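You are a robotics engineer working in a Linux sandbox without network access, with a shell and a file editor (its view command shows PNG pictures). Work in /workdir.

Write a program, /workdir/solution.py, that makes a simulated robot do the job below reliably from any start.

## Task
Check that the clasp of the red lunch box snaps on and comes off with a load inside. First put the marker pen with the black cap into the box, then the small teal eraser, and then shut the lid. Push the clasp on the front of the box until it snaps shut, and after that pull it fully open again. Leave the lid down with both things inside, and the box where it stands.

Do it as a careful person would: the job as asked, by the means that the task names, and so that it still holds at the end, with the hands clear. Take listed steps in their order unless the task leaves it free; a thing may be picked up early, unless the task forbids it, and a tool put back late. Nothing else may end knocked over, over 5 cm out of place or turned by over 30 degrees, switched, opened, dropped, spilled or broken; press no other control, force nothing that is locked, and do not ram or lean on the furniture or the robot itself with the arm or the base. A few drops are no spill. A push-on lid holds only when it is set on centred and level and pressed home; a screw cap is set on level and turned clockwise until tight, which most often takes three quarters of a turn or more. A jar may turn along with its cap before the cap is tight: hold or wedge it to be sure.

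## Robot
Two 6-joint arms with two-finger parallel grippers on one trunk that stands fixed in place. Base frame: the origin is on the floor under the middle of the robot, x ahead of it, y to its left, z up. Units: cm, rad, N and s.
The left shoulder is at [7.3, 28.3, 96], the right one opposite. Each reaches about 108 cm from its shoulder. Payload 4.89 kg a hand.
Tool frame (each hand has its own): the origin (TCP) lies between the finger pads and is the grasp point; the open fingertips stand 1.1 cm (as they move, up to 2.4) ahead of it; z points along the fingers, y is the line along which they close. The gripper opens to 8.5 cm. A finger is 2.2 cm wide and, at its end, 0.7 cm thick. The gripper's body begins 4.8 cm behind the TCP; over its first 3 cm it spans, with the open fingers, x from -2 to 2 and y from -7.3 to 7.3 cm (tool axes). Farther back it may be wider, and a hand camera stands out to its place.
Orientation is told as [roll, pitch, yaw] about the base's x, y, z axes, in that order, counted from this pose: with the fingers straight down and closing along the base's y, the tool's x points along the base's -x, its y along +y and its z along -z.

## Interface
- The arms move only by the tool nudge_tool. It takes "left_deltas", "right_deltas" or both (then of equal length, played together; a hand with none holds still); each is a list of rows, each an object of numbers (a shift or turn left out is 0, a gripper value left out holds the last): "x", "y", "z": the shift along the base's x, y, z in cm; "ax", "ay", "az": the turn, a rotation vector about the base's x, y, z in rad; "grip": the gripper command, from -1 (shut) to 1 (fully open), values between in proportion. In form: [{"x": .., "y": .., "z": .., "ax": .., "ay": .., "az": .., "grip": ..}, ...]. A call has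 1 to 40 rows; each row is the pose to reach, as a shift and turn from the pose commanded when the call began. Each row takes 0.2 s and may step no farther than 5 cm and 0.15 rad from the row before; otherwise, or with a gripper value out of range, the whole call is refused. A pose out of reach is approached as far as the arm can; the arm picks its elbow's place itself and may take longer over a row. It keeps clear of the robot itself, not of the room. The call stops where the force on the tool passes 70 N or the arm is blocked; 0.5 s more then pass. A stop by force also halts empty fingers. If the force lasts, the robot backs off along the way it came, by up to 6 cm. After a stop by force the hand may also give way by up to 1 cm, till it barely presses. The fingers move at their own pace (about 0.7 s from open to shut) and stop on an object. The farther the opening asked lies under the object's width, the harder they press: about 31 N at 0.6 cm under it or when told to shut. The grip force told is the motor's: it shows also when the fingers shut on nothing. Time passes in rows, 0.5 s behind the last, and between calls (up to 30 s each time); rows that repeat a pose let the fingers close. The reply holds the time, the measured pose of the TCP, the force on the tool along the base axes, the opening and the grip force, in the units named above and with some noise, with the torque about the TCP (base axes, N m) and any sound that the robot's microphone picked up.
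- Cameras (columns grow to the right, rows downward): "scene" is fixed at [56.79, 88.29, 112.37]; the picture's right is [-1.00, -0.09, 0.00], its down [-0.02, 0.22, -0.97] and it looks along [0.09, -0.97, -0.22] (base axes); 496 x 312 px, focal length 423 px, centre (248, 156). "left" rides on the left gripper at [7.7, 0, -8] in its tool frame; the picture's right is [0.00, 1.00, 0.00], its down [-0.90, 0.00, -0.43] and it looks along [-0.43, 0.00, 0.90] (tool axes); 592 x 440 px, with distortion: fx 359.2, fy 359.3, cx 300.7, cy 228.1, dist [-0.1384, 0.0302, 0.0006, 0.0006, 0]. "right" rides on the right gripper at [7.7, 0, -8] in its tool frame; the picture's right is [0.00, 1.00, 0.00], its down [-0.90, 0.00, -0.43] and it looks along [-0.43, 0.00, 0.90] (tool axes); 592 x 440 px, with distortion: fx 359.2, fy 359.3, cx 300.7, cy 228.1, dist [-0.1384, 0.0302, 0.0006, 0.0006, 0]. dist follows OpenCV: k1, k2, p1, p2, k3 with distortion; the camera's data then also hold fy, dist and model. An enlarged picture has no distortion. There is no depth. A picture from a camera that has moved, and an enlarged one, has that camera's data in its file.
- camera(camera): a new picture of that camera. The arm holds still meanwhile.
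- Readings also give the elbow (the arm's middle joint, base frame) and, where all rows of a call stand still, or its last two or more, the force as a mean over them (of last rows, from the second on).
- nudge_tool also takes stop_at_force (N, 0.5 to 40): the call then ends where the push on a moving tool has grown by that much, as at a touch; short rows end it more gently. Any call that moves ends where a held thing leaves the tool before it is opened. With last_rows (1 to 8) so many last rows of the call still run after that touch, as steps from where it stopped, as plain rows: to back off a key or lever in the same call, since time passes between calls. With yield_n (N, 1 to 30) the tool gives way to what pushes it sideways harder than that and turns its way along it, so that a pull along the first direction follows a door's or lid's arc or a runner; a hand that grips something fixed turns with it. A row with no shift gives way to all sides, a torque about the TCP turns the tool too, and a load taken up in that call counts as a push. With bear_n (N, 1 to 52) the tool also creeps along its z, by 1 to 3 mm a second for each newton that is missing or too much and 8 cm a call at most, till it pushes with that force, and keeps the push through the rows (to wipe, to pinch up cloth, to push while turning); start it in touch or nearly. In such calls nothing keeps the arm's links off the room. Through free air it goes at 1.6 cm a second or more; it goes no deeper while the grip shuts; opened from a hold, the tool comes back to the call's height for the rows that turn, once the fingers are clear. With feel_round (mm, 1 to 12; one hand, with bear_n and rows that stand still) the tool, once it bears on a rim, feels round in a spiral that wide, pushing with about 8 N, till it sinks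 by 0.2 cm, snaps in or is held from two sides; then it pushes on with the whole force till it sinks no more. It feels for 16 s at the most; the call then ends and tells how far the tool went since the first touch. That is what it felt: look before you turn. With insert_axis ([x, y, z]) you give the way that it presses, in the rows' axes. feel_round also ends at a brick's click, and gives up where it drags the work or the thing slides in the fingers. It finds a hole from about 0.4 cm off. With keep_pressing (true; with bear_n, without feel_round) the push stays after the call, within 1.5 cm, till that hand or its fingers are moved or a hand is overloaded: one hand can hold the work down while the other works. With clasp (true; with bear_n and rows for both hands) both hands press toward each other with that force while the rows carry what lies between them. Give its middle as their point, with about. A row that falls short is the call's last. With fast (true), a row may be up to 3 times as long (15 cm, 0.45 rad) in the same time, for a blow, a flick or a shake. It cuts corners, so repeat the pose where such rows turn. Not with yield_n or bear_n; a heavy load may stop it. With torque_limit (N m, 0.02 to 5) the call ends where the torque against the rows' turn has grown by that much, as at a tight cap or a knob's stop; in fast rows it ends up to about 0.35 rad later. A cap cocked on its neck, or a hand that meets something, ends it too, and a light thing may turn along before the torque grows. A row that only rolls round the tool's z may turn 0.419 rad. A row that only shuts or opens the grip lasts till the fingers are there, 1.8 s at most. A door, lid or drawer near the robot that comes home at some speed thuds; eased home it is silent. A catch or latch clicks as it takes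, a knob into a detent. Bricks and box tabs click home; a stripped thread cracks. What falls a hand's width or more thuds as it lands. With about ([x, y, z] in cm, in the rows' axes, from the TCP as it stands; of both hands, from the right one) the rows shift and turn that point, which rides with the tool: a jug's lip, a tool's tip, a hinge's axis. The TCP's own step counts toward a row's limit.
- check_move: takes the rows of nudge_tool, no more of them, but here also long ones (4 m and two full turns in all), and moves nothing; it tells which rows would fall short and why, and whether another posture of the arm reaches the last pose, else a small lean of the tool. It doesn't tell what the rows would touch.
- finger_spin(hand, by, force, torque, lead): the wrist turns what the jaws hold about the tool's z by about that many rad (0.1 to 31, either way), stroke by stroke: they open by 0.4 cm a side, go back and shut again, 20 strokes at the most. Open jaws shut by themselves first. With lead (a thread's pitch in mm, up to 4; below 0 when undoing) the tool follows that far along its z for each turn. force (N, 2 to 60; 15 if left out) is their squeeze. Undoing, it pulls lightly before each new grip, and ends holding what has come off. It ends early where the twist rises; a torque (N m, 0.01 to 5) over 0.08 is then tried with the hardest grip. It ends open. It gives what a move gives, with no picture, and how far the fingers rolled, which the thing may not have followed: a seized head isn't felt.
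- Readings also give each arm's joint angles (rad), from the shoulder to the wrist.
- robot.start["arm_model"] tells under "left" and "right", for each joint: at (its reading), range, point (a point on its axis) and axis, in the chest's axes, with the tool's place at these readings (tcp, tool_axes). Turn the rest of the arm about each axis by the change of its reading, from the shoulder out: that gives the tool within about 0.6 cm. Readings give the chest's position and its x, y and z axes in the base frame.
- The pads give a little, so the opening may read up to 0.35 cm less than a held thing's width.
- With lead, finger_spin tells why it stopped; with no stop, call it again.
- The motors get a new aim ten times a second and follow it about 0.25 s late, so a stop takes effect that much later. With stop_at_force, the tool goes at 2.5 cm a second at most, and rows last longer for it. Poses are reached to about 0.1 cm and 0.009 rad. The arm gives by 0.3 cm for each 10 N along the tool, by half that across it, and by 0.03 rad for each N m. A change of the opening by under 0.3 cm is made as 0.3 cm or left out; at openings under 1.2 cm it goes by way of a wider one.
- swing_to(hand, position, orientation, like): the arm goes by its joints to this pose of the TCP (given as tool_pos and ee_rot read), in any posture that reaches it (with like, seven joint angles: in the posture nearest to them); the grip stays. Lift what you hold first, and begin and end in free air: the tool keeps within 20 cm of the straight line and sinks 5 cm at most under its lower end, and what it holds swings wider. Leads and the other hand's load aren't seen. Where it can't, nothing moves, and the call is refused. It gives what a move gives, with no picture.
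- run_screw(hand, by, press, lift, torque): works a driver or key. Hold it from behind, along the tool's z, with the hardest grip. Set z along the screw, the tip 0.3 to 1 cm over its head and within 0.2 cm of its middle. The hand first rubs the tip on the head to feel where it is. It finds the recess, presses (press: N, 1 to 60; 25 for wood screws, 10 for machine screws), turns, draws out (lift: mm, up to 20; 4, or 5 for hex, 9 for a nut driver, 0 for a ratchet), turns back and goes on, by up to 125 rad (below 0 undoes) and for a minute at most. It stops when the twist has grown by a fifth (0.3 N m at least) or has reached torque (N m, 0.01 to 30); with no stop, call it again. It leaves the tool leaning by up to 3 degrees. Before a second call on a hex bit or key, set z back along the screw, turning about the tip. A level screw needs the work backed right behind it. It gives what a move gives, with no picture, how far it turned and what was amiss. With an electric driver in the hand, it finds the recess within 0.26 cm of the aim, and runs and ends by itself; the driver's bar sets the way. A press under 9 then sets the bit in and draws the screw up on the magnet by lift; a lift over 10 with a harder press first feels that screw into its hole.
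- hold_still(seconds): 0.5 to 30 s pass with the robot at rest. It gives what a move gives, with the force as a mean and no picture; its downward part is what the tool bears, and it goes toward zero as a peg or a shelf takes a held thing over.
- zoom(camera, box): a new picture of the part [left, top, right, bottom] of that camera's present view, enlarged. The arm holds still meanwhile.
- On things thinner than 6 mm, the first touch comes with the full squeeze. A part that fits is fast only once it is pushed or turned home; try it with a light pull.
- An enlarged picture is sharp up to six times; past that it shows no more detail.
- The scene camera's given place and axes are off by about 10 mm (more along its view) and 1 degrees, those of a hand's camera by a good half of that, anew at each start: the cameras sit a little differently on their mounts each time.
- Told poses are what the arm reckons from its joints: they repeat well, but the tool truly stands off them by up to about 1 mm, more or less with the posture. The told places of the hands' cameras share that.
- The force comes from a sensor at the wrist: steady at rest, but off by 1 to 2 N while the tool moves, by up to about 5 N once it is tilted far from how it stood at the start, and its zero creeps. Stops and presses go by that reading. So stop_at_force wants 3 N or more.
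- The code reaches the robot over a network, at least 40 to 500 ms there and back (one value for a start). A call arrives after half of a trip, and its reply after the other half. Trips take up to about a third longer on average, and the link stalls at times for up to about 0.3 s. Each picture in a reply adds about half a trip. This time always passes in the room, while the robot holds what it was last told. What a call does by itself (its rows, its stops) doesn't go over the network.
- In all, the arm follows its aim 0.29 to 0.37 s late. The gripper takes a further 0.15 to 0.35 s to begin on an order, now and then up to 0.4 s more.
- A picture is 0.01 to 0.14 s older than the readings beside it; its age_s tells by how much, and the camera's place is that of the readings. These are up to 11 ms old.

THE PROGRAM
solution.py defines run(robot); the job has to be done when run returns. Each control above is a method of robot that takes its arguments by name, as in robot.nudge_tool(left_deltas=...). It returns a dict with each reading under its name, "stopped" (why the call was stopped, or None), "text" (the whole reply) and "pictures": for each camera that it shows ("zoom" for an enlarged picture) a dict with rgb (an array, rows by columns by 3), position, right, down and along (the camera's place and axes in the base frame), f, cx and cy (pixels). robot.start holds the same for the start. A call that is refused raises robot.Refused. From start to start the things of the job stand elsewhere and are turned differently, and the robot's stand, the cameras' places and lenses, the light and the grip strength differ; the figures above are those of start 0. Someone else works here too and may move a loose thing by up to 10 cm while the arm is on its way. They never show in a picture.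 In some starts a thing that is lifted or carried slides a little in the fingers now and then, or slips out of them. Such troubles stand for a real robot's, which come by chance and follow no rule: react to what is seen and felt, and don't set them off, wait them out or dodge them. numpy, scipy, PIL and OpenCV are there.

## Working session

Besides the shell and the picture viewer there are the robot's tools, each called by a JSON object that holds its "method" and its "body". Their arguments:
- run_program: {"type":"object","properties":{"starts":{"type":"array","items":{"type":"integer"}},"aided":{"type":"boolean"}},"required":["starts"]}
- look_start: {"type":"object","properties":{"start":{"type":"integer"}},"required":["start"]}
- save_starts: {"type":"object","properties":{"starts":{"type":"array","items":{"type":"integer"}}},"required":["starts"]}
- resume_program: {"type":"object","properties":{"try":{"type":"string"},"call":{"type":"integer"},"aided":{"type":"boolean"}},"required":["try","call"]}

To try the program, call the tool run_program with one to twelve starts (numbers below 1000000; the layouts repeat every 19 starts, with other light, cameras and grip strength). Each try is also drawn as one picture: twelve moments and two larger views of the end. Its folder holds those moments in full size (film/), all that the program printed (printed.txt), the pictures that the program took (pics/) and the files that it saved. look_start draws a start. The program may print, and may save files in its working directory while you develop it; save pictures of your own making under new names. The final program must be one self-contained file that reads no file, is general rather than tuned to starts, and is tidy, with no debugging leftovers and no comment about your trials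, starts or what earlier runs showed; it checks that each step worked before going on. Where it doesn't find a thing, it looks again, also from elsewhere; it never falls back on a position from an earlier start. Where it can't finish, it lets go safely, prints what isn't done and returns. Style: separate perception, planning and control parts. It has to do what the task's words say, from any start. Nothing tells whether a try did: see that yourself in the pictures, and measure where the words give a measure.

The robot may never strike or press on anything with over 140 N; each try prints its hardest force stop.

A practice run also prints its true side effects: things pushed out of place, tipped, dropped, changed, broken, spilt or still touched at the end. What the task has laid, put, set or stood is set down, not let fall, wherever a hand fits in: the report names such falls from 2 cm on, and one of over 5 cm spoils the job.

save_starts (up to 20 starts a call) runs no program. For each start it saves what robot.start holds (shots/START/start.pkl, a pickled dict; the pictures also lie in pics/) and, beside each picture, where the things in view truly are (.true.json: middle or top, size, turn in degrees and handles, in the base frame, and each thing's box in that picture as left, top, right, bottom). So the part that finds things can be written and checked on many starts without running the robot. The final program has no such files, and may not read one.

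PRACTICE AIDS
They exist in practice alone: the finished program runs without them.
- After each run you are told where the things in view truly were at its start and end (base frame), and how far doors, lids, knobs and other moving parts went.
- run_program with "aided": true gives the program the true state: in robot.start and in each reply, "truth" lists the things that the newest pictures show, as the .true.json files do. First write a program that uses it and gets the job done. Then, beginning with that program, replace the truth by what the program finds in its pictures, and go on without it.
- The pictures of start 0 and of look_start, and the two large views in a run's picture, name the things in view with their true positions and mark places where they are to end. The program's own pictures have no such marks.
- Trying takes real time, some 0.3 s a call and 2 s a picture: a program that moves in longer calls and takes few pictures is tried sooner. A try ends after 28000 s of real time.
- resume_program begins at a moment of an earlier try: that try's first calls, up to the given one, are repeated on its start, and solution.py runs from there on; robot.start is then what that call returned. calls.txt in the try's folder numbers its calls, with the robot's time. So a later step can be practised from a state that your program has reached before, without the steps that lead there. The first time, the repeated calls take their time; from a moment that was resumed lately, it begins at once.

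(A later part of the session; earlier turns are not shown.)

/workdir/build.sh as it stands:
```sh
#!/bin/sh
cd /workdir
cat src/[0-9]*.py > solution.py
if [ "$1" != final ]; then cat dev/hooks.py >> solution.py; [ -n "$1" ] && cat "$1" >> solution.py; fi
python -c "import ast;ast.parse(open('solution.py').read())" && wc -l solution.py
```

{"method": "run_program", "body": {"starts": [57,58,59,60,61,62,63,64], "aided": true}}

```text
start 57: the program ran to its end; ended at 192 s after 90 calls; force stops 0; side effects: none; picture: runs/021_start57/film.png
truly, at the start (base frame, cm): marker pen middle [83.6, -9.1, 76.9], turned 56.0 degrees; lunch box middle [76.1, 21.5, 78.1], turned -100.0 degrees; eraser middle [68.1, -13.6, 76.6], turned 170.0 degrees; lunch box lid middle [87.1, 19.5, 87.0], turned to 105.0 degrees (shut 0.0, open 105.0); lunch box clasp middle [67.5, 23.1, 78.8], turned to 70.1 degrees (shut 0.0, open 80.0)
truly, at the end (base frame, cm): marker pen middle [78.1, 21.0, 77.3], turned 80.0 degrees; lunch box middle [76.1, 21.5, 78.1], turned -100.0 degrees; eraser middle [73.9, 21.7, 77.0], turned 80.0 degrees; lunch box lid middle [87.1, 19.5, 87.0], turned to 105.0 degrees (shut 0.0, open 105.0); lunch box clasp middle [67.5, 23.1, 78.8], turned to 70.1 degrees (shut 0.0, open 80.0)
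truly, parts that move: lunch box lid turns from 0 (shut) to 105 (open) degrees: 105 at the start, 105 to 105 on the way, 105 at the end; lunch box clasp turns from 0 (shut) to 80 (open) degrees: 70.1 at the start, 70.1 to 70.1 on the way, 70.1 at the end; near front hook tab turns from 90 (shut) to 0 (open) degrees: 20 at the start, 20 to 20 on the way, 20 at the end; near back hook tab turns from 90 (shut) to 0 (open) degrees: 62 at the start, 62 to 62 on the way, 62 at the end; near lid side flap turns from 90 (shut) to 0 (open) degrees: 31.9 at the start, 31.9 to 31.9 on the way, 31.9 at the end; near end wall turns from 90 (shut) to 0 (open) degrees: 38 at the start, 38 to 38 on the way, 38 at the end; near lid corner tab turns from 90 (shut) to 0 (open) degrees: 41.9 at the start, 41.9 to 41.9 on the way, 41.9 at the end; front wall turns from 90 (shut) to 0 (open) degrees: 52 at the start, -0.1 to 52 on the way, -0.1 at the end
Stopped: end of test. Not done: shut the lid; snap the clasp shut; pull the clasp fully open.

start 58: the program ran to its end; ended at 211 s after 95 calls; force stops 0; side effects: none; picture: runs/021_start58/film.png
truly, at the start (base frame, cm): marker pen middle [82.9, -7.2, 76.9], turned -109.0 degrees; lunch box middle [73.3, 21.6, 78.1], turned -99.0 degrees; eraser middle [69.0, -23.0, 76.6], turned 64.0 degrees; lunch box lid middle [84.4, 19.9, 87.0], turned to 105.0 degrees (shut 0.0, open 105.0); lunch box clasp middle [64.7, 22.9, 78.8], turned to 70.1 degrees (shut 0.0, open 80.0)
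truly, at the end (base frame, cm): marker pen middle [74.5, 19.9, 77.3], turned -100.0 degrees; lunch box middle [73.3, 21.5, 78.1], turned -98.0 degrees; eraser middle [70.7, 22.2, 77.0], turned -98.0 degrees; lunch box lid middle [84.4, 19.8, 87.0], turned to 105.0 degrees (shut 0.0, open 105.0); lunch box clasp middle [64.7, 22.7, 78.8], turned to 70.2 degrees (shut 0.0, open 80.0)
truly, parts that move: lunch box lid turns from 0 (shut) to 105 (open) degrees: 105 at the start, 105 to 105 on the way, 105 at the end; lunch box clasp turns from 0 (shut) to 80 (open) degrees: 70.1 at the start, 70.1 to 70.2 on the way, 70.2 at the end; near lid corner tab turns from 90 (shut) to 0 (open) degrees: 41.9 at the start, 41.9 to 41.9 on the way, 41.9 at the end; near front hook tab turns from 90 (shut) to 0 (open) degrees: 20 at the start, 18 to 20 on the way, 20 at the end; near end wall turns from 90 (shut) to 0 (open) degrees: 38 at the start, 38 to 38 on the way, 38 at the end; near back hook tab turns from 90 (shut) to 0 (open) degrees: 62 at the start, 62 to 62 on the way, 62 at the end; front wall turns from 90 (shut) to 0 (open) degrees: 52 at the start, -0.1 to 52 on the way, -0.1 at the end; near lid side flap turns from 90 (shut) to 0 (open) degrees: 31.9 at the start, 31.9 to 31.9 on the way, 31.9 at the end
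Stopped: end of test. Not done: shut the lid; snap the clasp shut; pull the clasp fully open.

start 59: the program ran to its end; ended at 202 s after 92 calls; force stops 0; side effects: none; picture: runs/021_start59/film.png
truly, at the start (base frame, cm): marker pen middle [79.9, -10.8, 76.9], turned 158.0 degrees; lunch box middle [75.9, 33.1, 78.1], turned -86.0 degrees; eraser middle [68.2, -9.2, 76.6], turned -24.0 degrees; lunch box lid middle [87.1, 34.0, 87.0], turned to 105.0 degrees (shut 0.0, open 105.0); lunch box clasp middle [67.2, 32.4, 78.8], turned to 70.1 degrees (shut 0.0, open 80.0)
truly, at the end (base frame, cm): marker pen middle [77.8, 31.6, 77.3], turned 92.0 degrees; lunch box middle [75.9, 33.1, 78.1], turned -86.0 degrees; eraser middle [73.5, 33.8, 77.5], turned -86.0 degrees; lunch box lid middle [87.1, 34.0, 87.0], turned to 105.0 degrees (shut 0.0, open 105.0); lunch box clasp middle [67.2, 32.4, 78.8], turned to 70.1 degrees (shut 0.0, open 80.0)
truly, parts that move: lunch box lid turns from 0 (shut) to 105 (open) degrees: 105 at the start, 105 to 105 on the way, 105 at the end; lunch box clasp turns from 0 (shut) to 80 (open) degrees: 70.1 at the start, 70.1 to 70.1 on the way, 70.1 at the end; near lid side flap turns from 90 (shut) to 0 (open) degrees: 31.9 at the start, 31.9 to 31.9 on the way, 31.9 at the end; near lid corner tab turns from 90 (shut) to 0 (open) degrees: 41.9 at the start, 0 to 41.9 on the way, 0 at the end; near front hook tab turns from 90 (shut) to 0 (open) degrees: 20 at the start, 20 to 20 on the way, 20 at the end; near end wall turns from 90 (shut) to 0 (open) degrees: 38 at the start, 38 to 38 on the way, 38 at the end; near back hook tab turns from 90 (shut) to 0 (open) degrees: 62 at the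 start, 62 to 62 on the way, 62 at the end; front wall turns from 90 (shut) to 0 (open) degrees: 52 at the start, 13 to 52 on the way, 13 at the end
Stopped: end of test. Not done: shut the lid; snap the clasp shut; pull the clasp fully open.

start 60: the program ran to its end; ended at 161 s after 72 calls; force stops 0; side effects: none; picture: runs/021_start60/film.png
truly, at the start (base frame, cm): marker pen middle [85.1, -20.0, 76.9], turned 124.0 degrees; lunch box middle [80.1, 7.7, 78.2], turned -94.0 degrees; eraser middle [65.7, -30.3, 76.6], turned -78.0 degrees; lunch box lid middle [91.3, 6.9, 87.0], turned to 105.0 degrees (shut 0.0, open 105.0); lunch box clasp middle [71.4, 8.3, 78.8], turned to 70.1 degrees (shut 0.0, open 80.0); charging plug middle [85.8, -43.7, 76.4], turned -154.0 degrees
truly, at the end (base frame, cm): marker pen middle [82.1, 7.3, 77.3], turned -95.0 degrees; lunch box middle [80.1, 7.7, 78.2], turned -94.0 degrees; eraser middle [76.3, 1.7, 77.0], turned -86.0 degrees; lunch box lid middle [91.3, 6.9, 87.0], turned to 105.0 degrees (shut 0.0, open 105.0); lunch box clasp middle [71.4, 8.3, 78.8], turned to 70.1 degrees (shut 0.0, open 80.0)
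truly, parts that move: lunch box lid turns from 0 (shut) to 105 (open) degrees: 105 at the start, 105 to 105 on the way, 105 at the end; lunch box clasp turns from 0 (shut) to 80 (open) degrees: 70.1 at the start, 70.1 to 70.1 on the way, 70.1 at the end; near lid corner tab turns from 90 (shut) to 0 (open) degrees: 41.9 at the start, 41.9 to 41.9 on the way, 41.9 at the end; near lid side flap turns from 90 (shut) to 0 (open) degrees: 31.9 at the start, 31.9 to 31.9 on the way, 31.9 at the end; near front hook tab turns from 90 (shut) to 0 (open) degrees: 20 at the start, 20 to 20 on the way, 20 at the end; near end wall turns from 90 (shut) to 0 (open) degrees: 38 at the start, 38 to 38 on the way, 38 at the end; near back hook tab turns from 90 (shut) to 0 (open) degrees: 62 at the start, 62 to 62 on the way, 62 at the end; front wall turns from 90 (shut) to 0 (open) degrees: 52 at the start, 52 to 52 on the way, 52 at the end
Stopped: end of test. Not done: shut the lid; snap the clasp shut; pull the clasp fully open.

start 61: the program ran to its end; ended at 160 s after 74 calls; force stops 0; side effects: eraser was let fall 3 cm into its place; picture: runs/021_start61/film.png
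truly, at the start (base frame, cm): marker pen middle [78.4, -22.1, 76.9], turned 8.0 degrees; lunch box middle [70.0, 15.0, 78.1], turned -90.0 degrees; eraser middle [66.6, -26.2, 76.6], turned 91.0 degrees; lunch box lid middle [81.2, 15.0, 87.0], turned to 105.0 degrees (shut 0.0, open 105.0); lunch box clasp middle [61.3, 15.0, 78.8], turned to 70.1 degrees (shut 0.0, open 80.0)
truly, at the end (base frame, cm): marker pen middle [72.0, 14.8, 77.2], turned 90.0 degrees; lunch box middle [70.0, 15.0, 78.1], turned -90.0 degrees; eraser middle [66.8, 12.8, 77.0], turned -80.0 degrees; lunch box lid middle [81.2, 15.0, 87.0], turned to 105.0 degrees (shut 0.0, open 105.0); lunch box clasp middle [61.3, 15.0, 78.8], turned to 70.1 degrees (shut 0.0, open 80.0)
truly, parts that move: lunch box lid turns from 0 (shut) to 105 (open) degrees: 105 at the start, 105 to 105 on the way, 105 at the end; lunch box clasp turns from 0 (shut) to 80 (open) degrees: 70.1 at the start, 70.1 to 70.1 on the way, 70.1 at the end; near front hook tab turns from 90 (shut) to 0 (open) degrees: -0 at the start, -0 to -0 on the way, -0 at the end; far lid corner tab turns from 90 (shut) to 0 (open) degrees: -0 at the start, -0 to -0 on the way, -0 at the end; far lid corner tab turns from 90 (shut) to 0 (open) degrees: 0 at the start, 0 to 0 on the way, 0 at the end; far lid corner tab turns from 90 (shut) to 0 (open) degrees: 0 at the start, 0 to 0 on the way, 0 at the end; far lid corner tab turns from 90 (shut) to 0 (open) degrees: 0 at the start, 0 to 0 on the way, 0 at the end; near front hook tab turns from 90 (shut) to 0 (open) degrees: 18 at the start, 18 to 18 on the way, 18 at the end
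Stopped: end of test. Not done: shut the lid; snap the clasp shut; pull the clasp fully open.

start 62: the program ran to its end; ended at 229 s after 97 calls; force stops 0; side effects: none; picture: runs/021_start62/film.png
truly, at the start (base frame, cm): marker pen middle [71.8, -12.9, 76.9], turned -162.0 degrees; lunch box middle [68.1, 23.1, 78.1], turned -85.0 degrees; eraser middle [75.8, -24.0, 76.6], turned 33.0 degrees; lunch box lid middle [79.2, 24.2, 87.0], turned to 105.0 degrees (shut 0.0, open 105.0); lunch box clasp middle [59.4, 22.3, 78.8], turned to 70.1 degrees (shut 0.0, open 80.0)
truly, at the end (base frame, cm): marker pen middle [70.1, 23.4, 77.4], turned -85.0 degrees; lunch box middle [68.1, 23.1, 78.1], turned -85.0 degrees; eraser middle [65.9, 22.8, 77.0], turned 95.0 degrees; lunch box lid middle [79.2, 24.2, 87.0], turned to 105.0 degrees (shut 0.0, open 105.0); lunch box clasp middle [59.4, 22.3, 78.8], turned to 70.1 degrees (shut 0.0, open 80.0)
truly, parts that move: lunch box lid turns from 0 (shut) to 105 (open) degrees: 105 at the start, 105 to 105 on the way, 105 at the end; lunch box clasp turns from 0 (shut) to 80 (open) degrees: 70.1 at the start, 70.1 to 70.1 on the way, 70.1 at the end; near front hook tab turns from 90 (shut) to 0 (open) degrees: -0 at the start, -0 to -0 on the way, -0 at the end; far lid corner tab turns from 90 (shut) to 0 (open) degrees: -0 at the start, -0 to -0 on the way, -0 at the end; near front hook tab turns from 90 (shut) to 0 (open) degrees: 36 at the start, 36 to 36 on the way, 36 at the end; near front hook tab turns from 90 (shut) to 0 (open) degrees: 18 at the start, 18 to 18 on the way, 18 at the end; far lid corner tab turns from 90 (shut) to 0 (open) degrees: -0 at the start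, -0 to -0 on the way, -0 at the end; far lid corner tab turns from 90 (shut) to 0 (open) degrees: 0 at the start, 0 to 0 on the way, 0 at the end
Stopped: end of test. Not done: shut the lid; snap the clasp shut; pull the clasp fully open.

start 63: the program ran to its end; ended at 222 s after 96 calls; force stops 0; side effects: none; picture: runs/021_start63/film.png
truly, at the start (base frame, cm): marker pen middle [71.5, -18.2, 76.9], turned -18.0 degrees; lunch box middle [70.0, 15.0, 78.1], turned -90.0 degrees; eraser middle [66.0, -6.5, 76.6], turned -108.0 degrees; lunch box lid middle [81.2, 15.0, 87.0], turned to 105.0 degrees (shut 0.0, open 105.0); lunch box clasp middle [61.3, 15.0, 78.8], turned to 70.1 degrees (shut 0.0, open 80.0)
truly, at the end (base frame, cm): marker pen middle [71.9, 16.2, 77.2], turned -89.0 degrees; lunch box middle [70.0, 15.0, 78.1], turned -90.0 degrees; eraser middle [67.7, 14.8, 77.0], turned 90.0 degrees; lunch box lid middle [81.2, 15.0, 87.0], turned to 105.0 degrees (shut 0.0, open 105.0); lunch box clasp middle [61.3, 15.0, 78.8], turned to 70.1 degrees (shut 0.0, open 80.0)
truly, parts that move: lunch box lid turns from 0 (shut) to 105 (open) degrees: 105 at the start, 105 to 105 on the way, 105 at the end; lunch box clasp turns from 0 (shut) to 80 (open) degrees: 70.1 at the start, 70.1 to 70.1 on the way, 70.1 at the end; near front hook tab turns from 90 (shut) to 0 (open) degrees: 20 at the start, 18 to 36 on the way, 18 at the end; near end wall turns from 90 (shut) to 0 (open) degrees: 38 at the start, 38 to 38 on the way, 38 at the end; near lid corner tab turns from 90 (shut) to 0 (open) degrees: 41.9 at the start, 0 to 41.9 on the way, 0 at the end; near lid side flap turns from 90 (shut) to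 0 (open) degrees: 31.9 at the start, 31.9 to 31.9 on the way, 31.9 at the end; near back hook tab turns from 90 (shut) to 0 (open) degrees: 62 at the start, 62 to 62 on the way, 62 at the end; tuck flap turns from 90 (shut) to 0 (open) degrees: 0 at the start, 0 to 34 on the way, 34 at the end
Stopped: end of test. Not done: shut the lid; snap the clasp shut; pull the clasp fully open.

start 64: the program ran to its end; ended at 158 s after 74 calls; force stops 0; side effects: eraser was dropped, not set down; eraser was let fall 5 cm into its place; picture: runs/021_start64/film.png
truly, at the start (base frame, cm): marker pen middle [85.3, -13.6, 76.9], turned -82.0 degrees; lunch box middle [77.9, 17.2, 78.1], turned -96.0 degrees; eraser middle [70.2, -9.6, 76.6], turned -169.0 degrees; lunch box lid middle [89.0, 16.0, 87.0], turned to 105.0 degrees (shut 0.0, open 105.0); lunch box clasp middle [69.2, 18.1, 78.8], turned to 70.1 degrees (shut 0.0, open 80.0)
truly, at the end (base frame, cm): marker pen middle [79.4, 19.1, 77.2], turned -99.0 degrees; lunch box middle [77.9, 17.2, 78.1], turned -96.0 degrees; eraser middle [79.0, 10.9, 77.0], turned 41.0 degrees; lunch box lid middle [89.0, 16.0, 87.0], turned to 105.0 degrees (shut 0.0, open 105.0); lunch box clasp middle [69.3, 18.1, 78.8], turned to 70.1 degrees (shut 0.0, open 80.0)
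truly, parts that move: lunch box lid turns from 0 (shut) to 105 (open) degrees: 105 at the start, 105 to 105 on the way, 105 at the end; lunch box clasp turns from 0 (shut) to 80 (open) degrees: 70.1 at the start, 70.1 to 70.1 on the way, 70.1 at the end; near lid corner tab turns from 90 (shut) to 0 (open) degrees: 41.9 at the start, 41.9 to 41.9 on the way, 41.9 at the end; near lid side flap turns from 90 (shut) to 0 (open) degrees: 31.9 at the start, 31.9 to 31.9 on the way, 31.9 at the end; near front hook tab turns from 90 (shut) to 0 (open) degrees: 20 at the start, 20 to 20 on the way, 20 at the end; near end wall turns from 90 (shut) to 0 (open) degrees: 38 at the start, 38 to 38 on the way, 38 at the end; near back hook tab turns from 90 (shut) to 0 (open) degrees: 62 at the start, 62 to 62 on the way, 62 at the end; front wall turns from 90 (shut) to 0 (open) degrees: 52 at the start, 13 to 52 on the way, 13 at the end
Stopped: end of test. Not done: shut the lid; snap the clasp shut; pull the clasp fully open.
```

```bash
cd /workdir && ./build.sh && wc -l solution.py src/*.py && cat src/5_job.py
```

```text
1659 solution.py
  1659 solution.py
   217 src/1_geometry.py
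   397 src/2_perception.py
   373 src/3_planning.py
   132 src/4_control.py
   457 src/5_job.py
  3235 total
# ======================================================================================================
# The job
# ======================================================================================================

LID_FORCE = 12.0
HOLD_FORCE = 45.0
CLASP_FORCE_LIMIT = 50.0
THUMB_FORCE_LIMIT = 56.0
PINCH_HOLD = 0.55
TOUCH_FORCE = 3.5
LID_AJAR = deg(18)
EMPTY_WIDTH = 0.5
OVER_RIM = 6.0


class Job:
    def __init__(self, robot):
        self.link = Link(robot)
        self.hands = self.link.hands
        self.arms = [hand.arm for hand in self.hands.values()]
        self.world = None
        self.last_seen = {}
        self.holder = self.worker = self.held_at = None

    # ---- getting about ---------------------------------------------------------------------------------

    def try_travel(self, hand, goal, opening=None, load=None):
        """Go to the goal by a clear route; the fingers take the opening on the way."""
        span = hand.width if opening is None else max(opening, hand.width)
        route = plan_route(self.world, hand.arm, hand.pose, hand.arm.unwound(goal), span, load)
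        if route is None:
            return False
        if opening is not None:
            hand.opening = opening
        return hand.move(*route, step=3.5 if load is None else 2.0)

    def travel(self, hand, goal, opening=None):
        if not self.try_travel(hand, goal, opening):
            raise Trouble(f"the {hand.side} hand found no way to its next place")

    def rest(self, hand):
        if norm(hand.pose - hand.arm.rest()) > 1:
            self.travel(hand, hand.arm.rest())

    def call_on(self, arm):
        """The hand of that arm, with the other one out of its way."""
        for hand in self.hands.values():
            if hand.arm is not arm:
                self.rest(hand)
        return self.hands[arm.side]

    def nearest_hand(self, point):
        return self.call_on(min(self.arms, key=lambda arm: norm(arm.base[:2] - point[:2])))

    # ---- looking ---------------------------------------------------------------------------------------

    def views_of(self, hand, aim, stances):
        """Pictures of aim, one by one, from those stances (distance, yaw, pitch) that the hand can take."""
        for stance in stances:
            pose = view_pose(hand.arm, aim, *stance)
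            if (self.world.clearance(hand.arm, pose, FULL_OPENING) > 2
                    and self.try_travel(hand, pose, FULL_OPENING)):
                yield hand.look()

    def survey(self):
        """Find the table, calibrate both hand cameras on it, and find the box and the two things."""
        views = {side: [hand.view(self.link.robot.start["pictures"][side])] for side, hand in self.hands.items()}
        table = self.survey_table(views)
        self.world = World(table, spot_box(sum(views.values(), []), table))
        heights = []
        for side in ("right", "left"):
            hand = self.call_on(self.hands[side].arm)
            aim = hand.arm.base * [1, 0.4, 0] + [68, 0, table]
            stances = [(40, 1.2, 0), (40, 0, -0.35), (40, -1.2, 0), (32, 0.6, -0.2), (32, -0.6, -0.2)]
            result = None
            for count, view in enumerate(self.views_of(hand, aim, stances), 1):
                views[side].append(view)
                result = calibrate(views[side], table) if count >= 3 else None
                if result:
                    break
            if result is None:
                raise Trouble(f"the {side} camera could not be calibrated")
            hand.mount = result[0]
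            heights.append(result[1])
        table = float(np.mean(heights))
        views = views["left"] + views["right"]
        rough = self.world.box or spot_box(views, table)
        box = rough and measure_box(views, replace(rough, table=table))
        self.world = World(table, box or rough)
        if box is None:
            self.search_box()
        for kind in (MARKER, ERASER):
            found = [find_item(view, kind, table, view.ground(UP[None], table)[0], 35) for view in views]
            self.note(kind, max(found, key=lambda sighting: sighting[1])[0])

    def survey_table(self, views):
        """The table's rough height, from pictures taken some way apart."""
        for shift in ([6, 7, 3], [6, -7, 0], [0, -8, 0]):
            for side, hand in self.hands.items():
                outward = np.array([1, np.sign(hand.arm.base[1]), 1])
                hand.move(hand.arm.within_reach(shifted(hand.pose, outward * shift)))
                views[side].append(hand.look())
            table = find_table(list(views.values()))
            if table is not None:
                return table
        raise Trouble("the table was not found")

    def sweep(self, first_aim=None):
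        """Pictures from ever new places: of first_aim, then of the whole table."""
        table = self.world.table
        if first_aim is not None:
            yield from self.views_of(self.nearest_hand(first_aim), first_aim, [(30, 0, 0), (36, 1.0, 0), (36, -1.0, 0)])
        for across, ahead in block((-0.3, -0.8, 0.1, 0.7), (64, 80)):
            aim = np.array([self.arms[0].base[0] + ahead, across * abs(self.arms[0].base[1]), table])
            yield from self.views_of(self.nearest_hand(aim), aim, [(40, 0, -0.1)])

    def search_box(self):
        known = self.world.box
        for view in self.sweep(known and known.place([3, 0, 3])):
            rough = spot_box([view], self.world.table)
            if rough and self.see_box(view, rough):
                return view
        raise Trouble("the lunch box was not found")

    def see_box(self, view, guess=None):
        box = measure_box([view], guess or self.world.box)
        if box:
            self.world = replace(self.world, box=box)
        return box is not None

    def note(self, kind, item):
        """Keep where a thing lies; None if that is no longer known."""
        self.world = self.world.without(kind)
        if item:
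            self.world = replace(self.world, items=self.world.items + (item,))
            self.last_seen[kind] = item.centre

    def see_item(self, view, kind, middle, radius):
        item = sight_item(view, kind, self.world.box, middle, radius)
        self.note(kind, item)
        return item

    def locate(self, kind):
        for item in self.world.items:
            if item.kind == kind:
                return item
        for view in self.sweep(self.last_seen.get(kind)):
            item = self.see_item(view, kind, view.ground(UP[None], self.world.table)[0], 35)
            if item:
                return item
        raise Trouble(f"the {kind.name} was not found")

    def inspect_box(self, hand):
        """Measure the box from above; gives the picture."""
        box = self.world.box
        stances = [(distance, box.yaw + yaw, -0.1) for distance, yaw in ((36, 0), (36, 0.7), (40, -0.7))]
        for view in self.views_of(hand, box.place([1 if box.lid > 1 else -3, 0, 2]), stances):
            if self.see_box(view):
                return view
        return self.search_box()

    # ---- putting a thing in ------------------------------------------------------------------------------

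    def put_in(self, kind):
        for attempt in range(12):
            item = self.locate(kind)
            if item.inside:
                return
            self.note(kind, None)
            plan = plan_transfer(self.world, self.arms, item)
            if plan is None:
                continue
            hand, grasp = self.call_on(plan.arm), plan.grasp
            if not self.approach(hand, item, grasp):
                continue
            if attempt % 4 < 3:
                item, grasp = self.take_aim(hand, item, grasp)
            if grasp is not None and self.pick_up(hand, item, grasp):
                self.lay_down(hand, plan, load_spheres(item, grasp))
        raise Trouble(f"the {kind.name} could not be put in")

    def approach(self, hand, item, grasp):
        self.note(item.kind, item)
        arrived = self.try_travel(hand, backed(grasp, LOOK_BACK), PICK_OPENING)
        self.note(item.kind, None)
        return arrived

    def take_aim(self, hand, item, grasp):
        """Look again from close by; gives the thing and the grasp, which is None if it has to be planned anew."""
        seen = self.see_item(hand.look(), item.kind, item.centre, 14)
        spin = seen and wrap(seen.yaw - item.yaw, np.pi)
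        if seen is None or norm((seen.centre - item.centre)[:2]) > 1.5 or abs(spin) > deg(12):
            return seen, None
        self.note(item.kind, None)
        return seen, carried(grasp, item.centre, seen.centre, spin)

    def pick_up(self, hand, item, grasp):
        """Feel down to the table, grip and lift; False if the thing is not in the hand then."""
        kind = item.kind
        hand.move(backed(grasp, LOOK_BACK - 3))
        touched = hand.feel(backed(grasp, -1.1), slow_for=2.0)
        floor = lowest_finger_corner(hand.measured(), hand.width)
        if touched and abs(floor - item.floor) < 0.6:
            if outline_distance(self.world.box.local(grasp[:3])) > 0:
                self.world = replace(self.world, table=floor, box=replace(self.world.box, table=floor))
            grasp = at_floor(grasp, floor, kind)
            hand.move(grasp, step=0.3)
            hand.set_opening(0)
            if (self.grips(hand, kind) and hand.move(lift_pose(self.world, hand.arm, item, grasp), step=1.0)
                    and self.grips(hand, kind)):
                return True
            self.set_down(hand)
        hand.move(backed(hand.pose, 5), step=1.5)
        return False

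    @staticmethod
    def grips(hand, kind):
        return hand.opening == 0 and kind.height - 0.6 < hand.width < kind.width + 0.6

    def lay_down(self, hand, plan, load):
        """Carry the thing low to its place, lower it until it touches, let go and look at it."""
        kind, place, box = plan.target.kind, plan.place, self.world.box
        if self.try_travel(hand, shifted(place, OVER_RIM * UP), load=load) and self.grips(hand, kind):
            if plan.target.inside and self.see_box(hand.look()):
                now = self.world.box
                place = carried(place, box.place([0, 0, 0]), now.place([0, 0, 0]), now.yaw - box.yaw)
                hand.move(shifted(place, OVER_RIM * UP))
            hand.feel(shifted(place, -0.7 * UP))
            hand.set_opening(kind.waist + RELEASE_MARGIN)
        else:
            self.set_down(hand)
        lower = hand.pose
        self.last_seen[kind] = lower[:3]
        hand.move(shifted(lower, OVER_RIM * UP), step=1.2)
        self.try_travel(hand, backed(lower, LOOK_BACK + 1), PICK_OPENING)
        self.see_item(hand.look(), kind, lower[:3], 14)

    def set_down(self, hand):
        """Open the fingers; whatever is between them is first lowered until it touches."""
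        if hand.opening == 0 and hand.width > EMPTY_WIDTH:
            drop = lowest_finger_corner(hand.pose, hand.width) - self.world.table + 0.5
            hand.feel(shifted(hand.pose, -drop * UP))
        hand.set_opening(min(max(hand.width, 2.0) + RELEASE_MARGIN, FULL_OPENING))

    # ---- the lid -----------------------------------------------------------------------------------------

    def check_load(self):
        """See the box from above with both things in it; whatever is missing is fetched."""
        for _ in range(3):
            view = self.inspect_box(self.nearest_hand(self.world.box.place([0, 0, 0])))
            for kind in (MARKER, ERASER):
                self.see_item(view, kind, self.world.box.place([0, 0, 0]), 14)
            missing = [kind for kind in (MARKER, ERASER) if not self.locate(kind).inside]
            if not missing:
                return
            for kind in missing:
                self.put_in(kind)
        raise Trouble("the two things do not stay in the box")

    def shut_lid(self):
        self.check_load()
        for _ in range(3):
            box = self.world.box
            plan = plan_lid(self.arms, box)
            if plan is None:
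                raise Trouble("no hand can reach the lid")
            arm, before, poses = plan
            hand = self.call_on(arm)
            self.travel(hand, before, LID_OPENING)
            hand.move(poses[0], step=1.5)
            hand.lead(poses[1:], 1.0)
            hand.lead([shifted(hand.pose, box.axes @ [-2, 0, 0.3])], 0.3)
            hand.move(shifted(hand.pose, box.axes @ [-3, 0, 8]))
            self.choose_roles()
            self.inspect_box(self.call_on(self.worker.arm))
            if self.world.box.lid < LID_AJAR:
                self.hold_box()
                return
        raise Trouble("the lid did not shut")

    # ---- the clasp ---------------------------------------------------------------------------------------

    def choose_roles(self):
        roles = plan_clasp_roles(self.arms, self.world.box)
        if roles is None:
            raise Trouble("the hands cannot both reach the box")
        self.holder, self.worker = (self.hands[arm.side] for arm in roles)

    def stand_off(self):
        """Where the working hand waits before the clasp."""
        box = self.world.box
        return shifted(push_pose(box, CLASP_OPEN), box.axes @ [-5, 0, 4])

    def hold_box(self):
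        """Bring the working hand before the clasp; with the other, press the lid home and bear down on it."""
        hand, pose = self.holder, hold_pose(self.holder.arm, self.world.box)
        self.travel(self.worker, self.stand_off(), 0)
        self.travel(hand, shifted(pose, 5 * UP), 0)
        unloaded = hand.force
        hand.feel(shifted(pose, -1.0 * UP), slow_for=1.8 + LID_LENGTH * self.world.box.lid)
        self.held_at = hand.measured()
        if not hand.press(-UP, LID_FORCE, 3.0, unloaded) or abs(hand.measured()[2] - pose[2]) > 0.5:
            raise Trouble("the lid does not go down")
        self.world = replace(self.world, box=replace(self.world.box, lid=0.0))
        for _ in range(15):
            if hand.lean(-HOLD_FORCE * UP, unloaded) < 4:
                return
        raise Trouble("the box could not be held")

    def follow_box(self):
        """The held box creeps a little under a push or a pull, and the holding fingertips go with it."""
        now = self.holder.measured()
        self.world = replace(self.world, box=self.world.box.moved(now - self.held_at))
        self.held_at = now
        return self.world.box

    def release_box(self):
        """Take the working hand off the clasp, then the holding hand off the lid."""
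        self.worker.move(shifted(self.worker.pose, self.follow_box().axes @ [-3, 0, 2]), step=0.8)
        self.holder.lead([shifted(self.held_at, 1.0 * UP)], 0.3)
        self.holder.move(shifted(self.holder.pose, 5 * UP))
        self.held_at = None

    def raise_clasp(self):
        """With the box held, swing the clasp up to its catch; gives the force reading of the free hand."""
        if self.held_at is None:
            self.hold_box()
        box, hand = self.follow_box(), self.worker
        arc = [push_pose(box, angle) for angle in deg([80, 70, 60, 50, 40, 30, 22, 14])]
        hand.move(shifted(arc[0], -1.5 * box.axes[:, 0]), step=1.5)
        unloaded = hand.force
        hand.lead(arc, 0.4)
        return unloaded

    def snap_clasp(self):
        hand = self.worker
        for _ in range(3):
            unloaded = self.raise_clasp()
            clicks, inward = self.link.clicks, self.world.box.axes[:, 0]
            for _ in range(25):
                if self.link.clicks > clicks or (unloaded - hand.force) @ inward > CLASP_FORCE_LIMIT:
                    break
                hand.lead([shifted(hand.pose, 0.2 * inward)], 0.2)
            if self.link.clicks > clicks:
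                return
            self.open_clasp()
        raise Trouble("the clasp did not snap")

    def feel_clasp(self):
        """Touch the shut clasp's face, to know its place to a millimetre; False if it is not felt."""
        box, hand = self.follow_box(), self.worker
        inward = box.axes[:, 0]
        hand.move(shifted(push_pose(box, 0), -1.8 * inward), face_pose(box, 1.6), face_pose(box, 0.6), step=0.5)
        felt = hand.press(inward, TOUCH_FORCE, 2.0, hand.force)
        if felt:
            offset = (hand.measured() - face_pose(self.follow_box(), 0))[:3] @ inward
            self.world = replace(self.world, box=self.world.box.moved(offset * inward))
        hand.move(face_pose(self.world.box, 1.6), step=0.6)
        return felt

    def pinch_off(self):
        """Pinch the clasp's tab and pull it open; False if the catch takes more than the fingers can hold."""
        box, hand = self.follow_box(), self.worker
        outward = box.axes @ [-0.95, 0, -0.31]
        hand.set_opening(TAB_WIDTH + 1.2)
        hand.move(shifted(pinch_pose(box, 0), -1.2 * box.axes[:, 0]), pinch_pose(box, 0), step=0.5)
        unloaded, gave = hand.force, False
        hand.set_opening(0)
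        for _ in range(25):
            if abs(hand.width - TAB_WIDTH) > 0.6 or (unloaded - hand.force) @ outward > PINCH_HOLD * hand.squeeze:
                break
            way = (hand.measured() - pinch_pose(self.follow_box(), 0))[:3] @ outward
            if way > 0.5:
                angles = np.linspace(way / CLASP_RADIUS, deg(70), 6)[1:]
                gave = hand.lead([pinch_pose(self.world.box, angle) for angle in angles], 0.25)
                break
            hand.lead([shifted(hand.pose, 0.2 * outward)], 0.2)
        hand.lead([hand.measured()], 0.3)
        hand.set_opening(CLASP_WIDTH + 1.4)
        hand.move(backed(hand.pose, 3), step=0.8)
        hand.set_opening(0)
        return gave

    def thumb_off(self, drag):
        """Bear on the tab with the fingertips and draw it open; drag is the ratio of the pull to the bearing."""
        box, hand = self.follow_box(), self.worker
        outward, start = -box.axes[:, 0], thumb_pose(box, 0)
        hand.move(shifted(start, 1.5 * outward + UP), shifted(start, 0.5 * UP), step=0.8)
        unloaded, gave = hand.force, False
        hand.press(-UP, TOUCH_FORCE, 1.5, unloaded)
        for bearing in np.arange(10, THUMB_FORCE_LIMIT, 4):
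            hand.lean(bearing * (drag * outward - UP), unloaded)
            if (hand.measured() - thumb_pose(self.follow_box(), 0))[:3] @ outward > 0.65:
                gave = hand.lead([thumb_pose(self.world.box, deg(angle), depth)
                                  for angle, depth in ((30, 0.3), (42, 0.3), (54, 0.25), (62, 0.15), (70, 0.0))], 0.25)
                break
        hand.lead([hand.measured()], 0.3)
        hand.move(shifted(hand.pose, outward + 1.5 * UP), step=0.6)
        return gave

    def lay_clasp_open(self):
        """Lead the loose clasp down to its stop; True if the stop is felt where it should be."""
        hand, stop = self.worker, stop_pose(self.follow_box())
        hand.move(shifted(stop, 3.0 * UP), step=0.8)
        unloaded = hand.force
        hand.lead([shifted(stop, 0.6 * UP)], 0.25)
        felt = hand.press(-UP, TOUCH_FORCE, 1.6, unloaded) and abs(hand.measured()[2] - stop[2]) < 0.6
        hand.move(shifted(stop, 1.5 * UP), step=0.8)
        return felt

    def open_clasp(self):
        for take_off in (self.pinch_off, partial(self.thumb_off, 0.38), partial(self.thumb_off, 0.25)):
            if self.held_at is None:
                self.raise_clasp()
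            at_stop = self.feel_clasp() and take_off() and self.lay_clasp_open()
            self.release_box()
            self.inspect_box(self.call_on(self.worker.arm))
            if self.world.box.lid > LID_AJAR:
                raise Trouble("the lid has not stayed down")
            if at_stop and self.world.box.clasp == CLASP_OPEN and self.world.box.lid == 0:
                return
        raise Trouble("the clasp did not come fully open")

    # ---- the end -----------------------------------------------------------------------------------------

    def clear_hands(self):
        """Let go of everything and draw the hands back, the one nearer to the robot first."""
        if self.world is None:
            return
        if self.held_at is not None:
            self.worker.set_opening(CLASP_WIDTH + 1.4)
            self.release_box()
        for hand in sorted(self.hands.values(), key=lambda hand: hand.pose[0]):
            self.set_down(hand)
            self.try_travel(hand, hand.arm.rest(), FULL_OPENING)


def run(robot):
    job = Job(robot)
    steps = [("find the box and the things", job.survey),
             ("put the marker pen in", partial(job.put_in, MARKER)),
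             ("put the eraser in", partial(job.put_in, ERASER)),
             ("shut the lid", job.shut_lid),
             ("snap the clasp shut", job.snap_clasp),
             ("pull the clasp fully open", job.open_clasp)]
    for index, (_, step) in enumerate(steps):
        try:
            step()
        except Exception as trouble:
            print(f"Stopped: {trouble}. Not done: {'; '.join(name for name, _ in steps[index:])}.")
            break
    else:
        print("Done: both things are in the box, the lid is down, and the clasp snapped shut and is open again.")
    try:
        job.clear_hands()
    except Trouble as trouble:
        print(f"The hands are not clear: {trouble}.")
```

```bash
cd /workdir && cat src/4_control.py && cat dev/hooks.py && cat build.sh
```

```text
# ======================================================================================================
# Control: moving a hand, feeling and looking
# ======================================================================================================

class Link:
    """The connection to the robot: its hands, its latest readings and the clicks heard so far."""

    def __init__(self, robot):
        self.robot, self.reading, self.clicks = robot, robot.start, 0
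        self.hands = {side: Hand(self, side) for side in ("left", "right")}

    def nudge(self, **arguments):
        """False if the move was stopped or fell short; both hands then go on from where they stand."""
        try:
            self.reading = self.robot.nudge_tool(**arguments)
        except self.robot.Refused as refusal:
            raise Trouble(f"a move was refused ({refusal})") from refusal
        text = self.reading["text"]
        self.clicks += any("click" in line for line in text.splitlines() if "heard" in line)
        if self.reading["stopped"] or "out of reach" in text:
            for hand in self.hands.values():
                hand.pose, hand.pose_is_sure = hand.measured(), False
            return False
        return True

    def picture(self, camera):
        return self.robot.camera(camera=camera)["pictures"][camera]


class Hand:
    """One arm with its gripper and camera.  It keeps track of the pose that was last commanded."""
    ROW_TURN = 0.12
    CALL_TURN = 2.0
    CALL_ROWS = 40
    STIFFNESS = 30.0

    def __init__(self, link, side):
        self.link, self.side = link, side
        self.arm = Arm(link.robot.start, side)
        self.mount = np.zeros(6)
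        self.pose, self.opening = self.measured(), self.width
        self.pose_is_sure = True

    def measured(self):
        reading = self.link.reading
        return self.arm.unwound(np.r_[reading[self.side + "_tool_pos"], reading[self.side + "_ee_rot"]])

    @property
    def width(self):
        return float(self.link.reading[self.side + "_grip_width"])

    @property
    def squeeze(self):
        return float(self.link.reading[self.side + "_grasp_force"])

    @property
    def force(self):
        return np.array(self.link.reading[self.side + "_wrist_force"], float)

    def view(self, picture):
        view = View(picture, self.measured(), self.width)
        view.set_mount(self.mount)
        return view

    def look(self):
        return self.view(self.link.picture(self.side))

    def row(self, pose):
        spin = Rotation.from_matrix(axes_of(pose) @ axes_of(self.pose).T).as_rotvec()
        row = dict(zip(("x", "y", "z", "ax", "ay", "az"), np.r_[pose[:3] - self.pose[:3], spin].tolist()))
        return dict(row, grip=float(np.clip(2 * self.opening / FULL_OPENING - 1, -1, 1)))

    def play(self, poses, **options):
        """Run through the poses, one a row; False if the hand was stopped or fell short."""
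        poses = list(poses)
        while poses:
            turned = np.abs(np.array(poses[:self.CALL_ROWS])[:, 3:] - self.pose[3:]).sum(axis=1)
            count = int(np.argmax(np.r_[turned, np.inf] > self.CALL_TURN))
            if not self.link.nudge(**{self.side + "_deltas": [self.row(pose) for pose in poses[:count]]}, **options):
                return False
            self.pose, poses = poses[count - 1], poses[count:]
        return True

    def trace(self, goals, step, pause=0):
        """The rows along straight lines through the goals, with pause more rows at each."""
        poses = [self.pose]
        for goal in goals:
            poses += [*between(poses[-1], goal, step, self.ROW_TURN), *[goal] * pause]
        return poses[1:]

    def move(self, *goals, step=3.0):
        """Go through free air by way of the goals; False if the hand did not get there."""
        arrived = self.play(self.trace(goals, step, pause=1 if self.pose_is_sure else 2))
        if arrived and not self.pose_is_sure:
            self.pose, self.pose_is_sure = self.measured(), True
        return arrived

    def lead(self, goals, step):
        """Follow a path without a pause, in touch with something; False if the hand was stopped."""
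        return self.play(self.trace(goals, step) + [goals[-1]] * 2)

    def feel(self, goal, force=4.0, slow_for=1.5):
        """Go toward the goal, the last part slowly; True if something was touched on the way."""
        distance = norm(goal[:3] - self.pose[:3])
        nearly = goal + (self.pose - goal) * min(1.0, slow_for / max(distance, 1e-6))
        poses = np.vstack([between(self.pose, nearly, 0.5, 0.05), between(nearly, goal, 0.12, 0.05)])
        return not self.play(poses, stop_at_force=force)

    def set_opening(self, opening):
        if abs(opening - self.opening) > 0.05:
            self.opening = opening
            self.play([self.pose])

    def press(self, direction, force, reach, unloaded):
        """Creep along the direction until the push is that hard; False if it is not within reach.

        Unlike a stop at a touch, this leaves the other hand's push as it is.
        """
        start = self.pose
        while (missing := force - (unloaded - self.force) @ direction) > 0:
            step = np.clip(missing / self.STIFFNESS, 0.2, 0.7)
            if norm((self.pose - start)[:3]) > reach or not self.lead([shifted(self.pose, step * direction)], 0.25):
                return False
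        return True

    def lean(self, push, unloaded):
        """Take one small step toward pushing with that force vector; gives how many newtons it is still off."""
        step = np.clip((push - unloaded + self.force) / self.STIFFNESS, -0.35, 0.35)
        self.lead([shifted(self.pose, step)], 0.3)
        return norm(push - unloaded + self.force)




# ---------------- development hooks ----------------
import pickle as _pk, time as _tm, traceback as _tb, sys as _sys
np.set_printoptions(suppress=True,linewidth=220,precision=2)
_LOG=[None]; _TR={}; _OT=set(); _N=[0]
def _log(*a):
    if _LOG[0] is None: _LOG[0]=open('log.txt','w')
    print(*a,file=_LOG[0],flush=True)
def _state(r):
    s=''
    for t in r.get('truth') or []:
        n=t['name']
        if n in('lunch box','marker pen','eraser'): v=(t['centre'],t['yaw'],t.get('tilt'))
        elif n in('lunch box lid','lunch box clasp'): v=t['now']
        else:
            k=(n,str(t.get('centre')),t.get('now'))
            if k not in _OT: _OT.add(k); print(_N[0],*k,file=open('others.txt','a'))
            continue
        if n not in _TR or _TR[n][0]!=v: s+=f' {n[10:] or n[:3]}={v}'
        _TR[n]=(v,t)
    return s
def _who():
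    f=_sys._getframe(); o=[]
    while f:
        if isinstance(f.f_locals.get('self'),(Job,Hand)) and f.f_code.co_name not in('play','w','try_travel'): o.append(f.f_code.co_name)
        f=f.f_back
    return '<'.join(o[:3])
class _Proxy:
    def __init__(s,r): s._r=r; s.start=r.start; s.Refused=r.Refused; _log('start',_state(r.start)); _pk.dump(r.start,open('start.pkl','wb'))
    def nudge_tool(s,**k):
        r=s._r.nudge_tool(**k); _N[0]+=1; h='left' if 'left_deltas' in k else 'right'; o='right' if h=='left' else 'left'
        ex=[l[:200] for l in r['text'].split('\n') if not l.startswith(('left_','right_','time_s','chest','left joints','right joints')) and l.strip()]
        F=r[o+'_wrist_force']
        _log(_N[0],f"t{r['time_s']:.0f}",_who(),h[0],len(k[h+'_deltas']),r[h+'_tool_pos'],'F',r[h+'_wrist_force'],'w',r[h+'_grip_width'],*(['g',r[h+'_grasp_force']] if r[h+'_grasp_force']>1 else []),*(["oF",F,r[o+"_tool_pos"][:2]] if norm(F)>8 else []),_state(r),*[e for e in ex if e not in('done',)])
        return r
    def camera(s,**k):
        r=s._r.camera(**k); _N[0]+=1; _log(_N[0],'camera',k['camera'],_state(r)); return r
_view=Hand.view
def _v(self,picture):
    v=_view(self,picture); v.tag=f'v{_N[0]:03d}{self.side[0]}'
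    _pk.dump(dict(picture=picture,pose=v.pose,opening=v.opening,mount=self.mount,side=self.side,who=_who(),truth={k:x[1] for k,x in _TR.items()}),open(v.tag+'.pkl','wb'))
    return v
Hand.view=_v
def _berr(b):
    if b is None: return None
    o=np.array([b.x,b.y,np.degrees(b.yaw),np.degrees(b.lid)])
    if 'lunch box lid' not in _TR: return o
    ax=_TR['lunch box lid'][1]['axis']
    return 'err',o-[*_TR['lunch box'][1]['centre'][:2],np.degrees(np.arctan2(-ax[0],ax[1])),_TR['lunch box lid'][0]]
def _ierr(it):
    if it is None: return None
    if it.kind.name not in _TR: return it.centre,round(np.degrees(it.yaw))
    t=_TR[it.kind.name][1]
    return 'err',it.centre-t['centre'],round(float(np.degrees(wrap(it.yaw-deg(t['yaw'])))),1)
def _wrap(name,show):
    f=globals()[name]
    def w(*a,**k):
        t=_tm.time(); r=f(*a,**k); m=show(a,r)
        if m is not None: _log('   *',name,m,f'{_tm.time()-t:.1f}s')
        return r
    globals()[name]=w
_wrap('find_table',lambda a,r:(r,))
_wrap('calibrate',lambda a,r:(r,))
_wrap('spot_box',lambda a,r:(_berr(r),))
_wrap('measure_box',lambda a,r:(a[0][-1].tag,_berr(r)))
_wrap('find_item',lambda a,r:None if r[0] is None and a[4]>30 else (a[0].tag,a[1].name,_ierr(r[0]),round(r[1],2)))
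_wrap('plan_transfer',lambda a,r:(r and (r.arm.side,np.degrees(r.grasp[3:]).round(),np.degrees(r.place[3:]).round(),a[0].box.local(r.target.centre),round(r.cost,1)),))
_wrap('clasp_stands_out',lambda a,r:(a[0].tag,r))
_wrap('sight_item',lambda a,r:('inside',r.inside) if r else None)
_wrap('plan_route',lambda a,r:None if r else ('NO ROUTE',a[2],a[3]))
def _loud(name):
    f=getattr(Job,name)
    def w(self,*a,**k):
        try: return f(self,*a,**k)
        except Exception: _log(_tb.format_exc()); raise
    setattr(Job,name,w)
for _n in ('survey','put_in','shut_lid','snap_clasp','open_clasp'): _loud(_n)
_run=run
def run(robot):
    try: _run(_Proxy(robot))
    except Exception:
        _log(_tb.format_exc()); print(_tb.format_exc()[-600:])
#!/bin/sh
cd /workdir
cat src/[0-9]*.py > solution.py
if [ "$1" != final ]; then cat dev/hooks.py >> solution.py; [ -n "$1" ] && cat "$1" >> solution.py; fi
python -c "import ast;ast.parse(open('solution.py').read())" && wc -l solution.py
```

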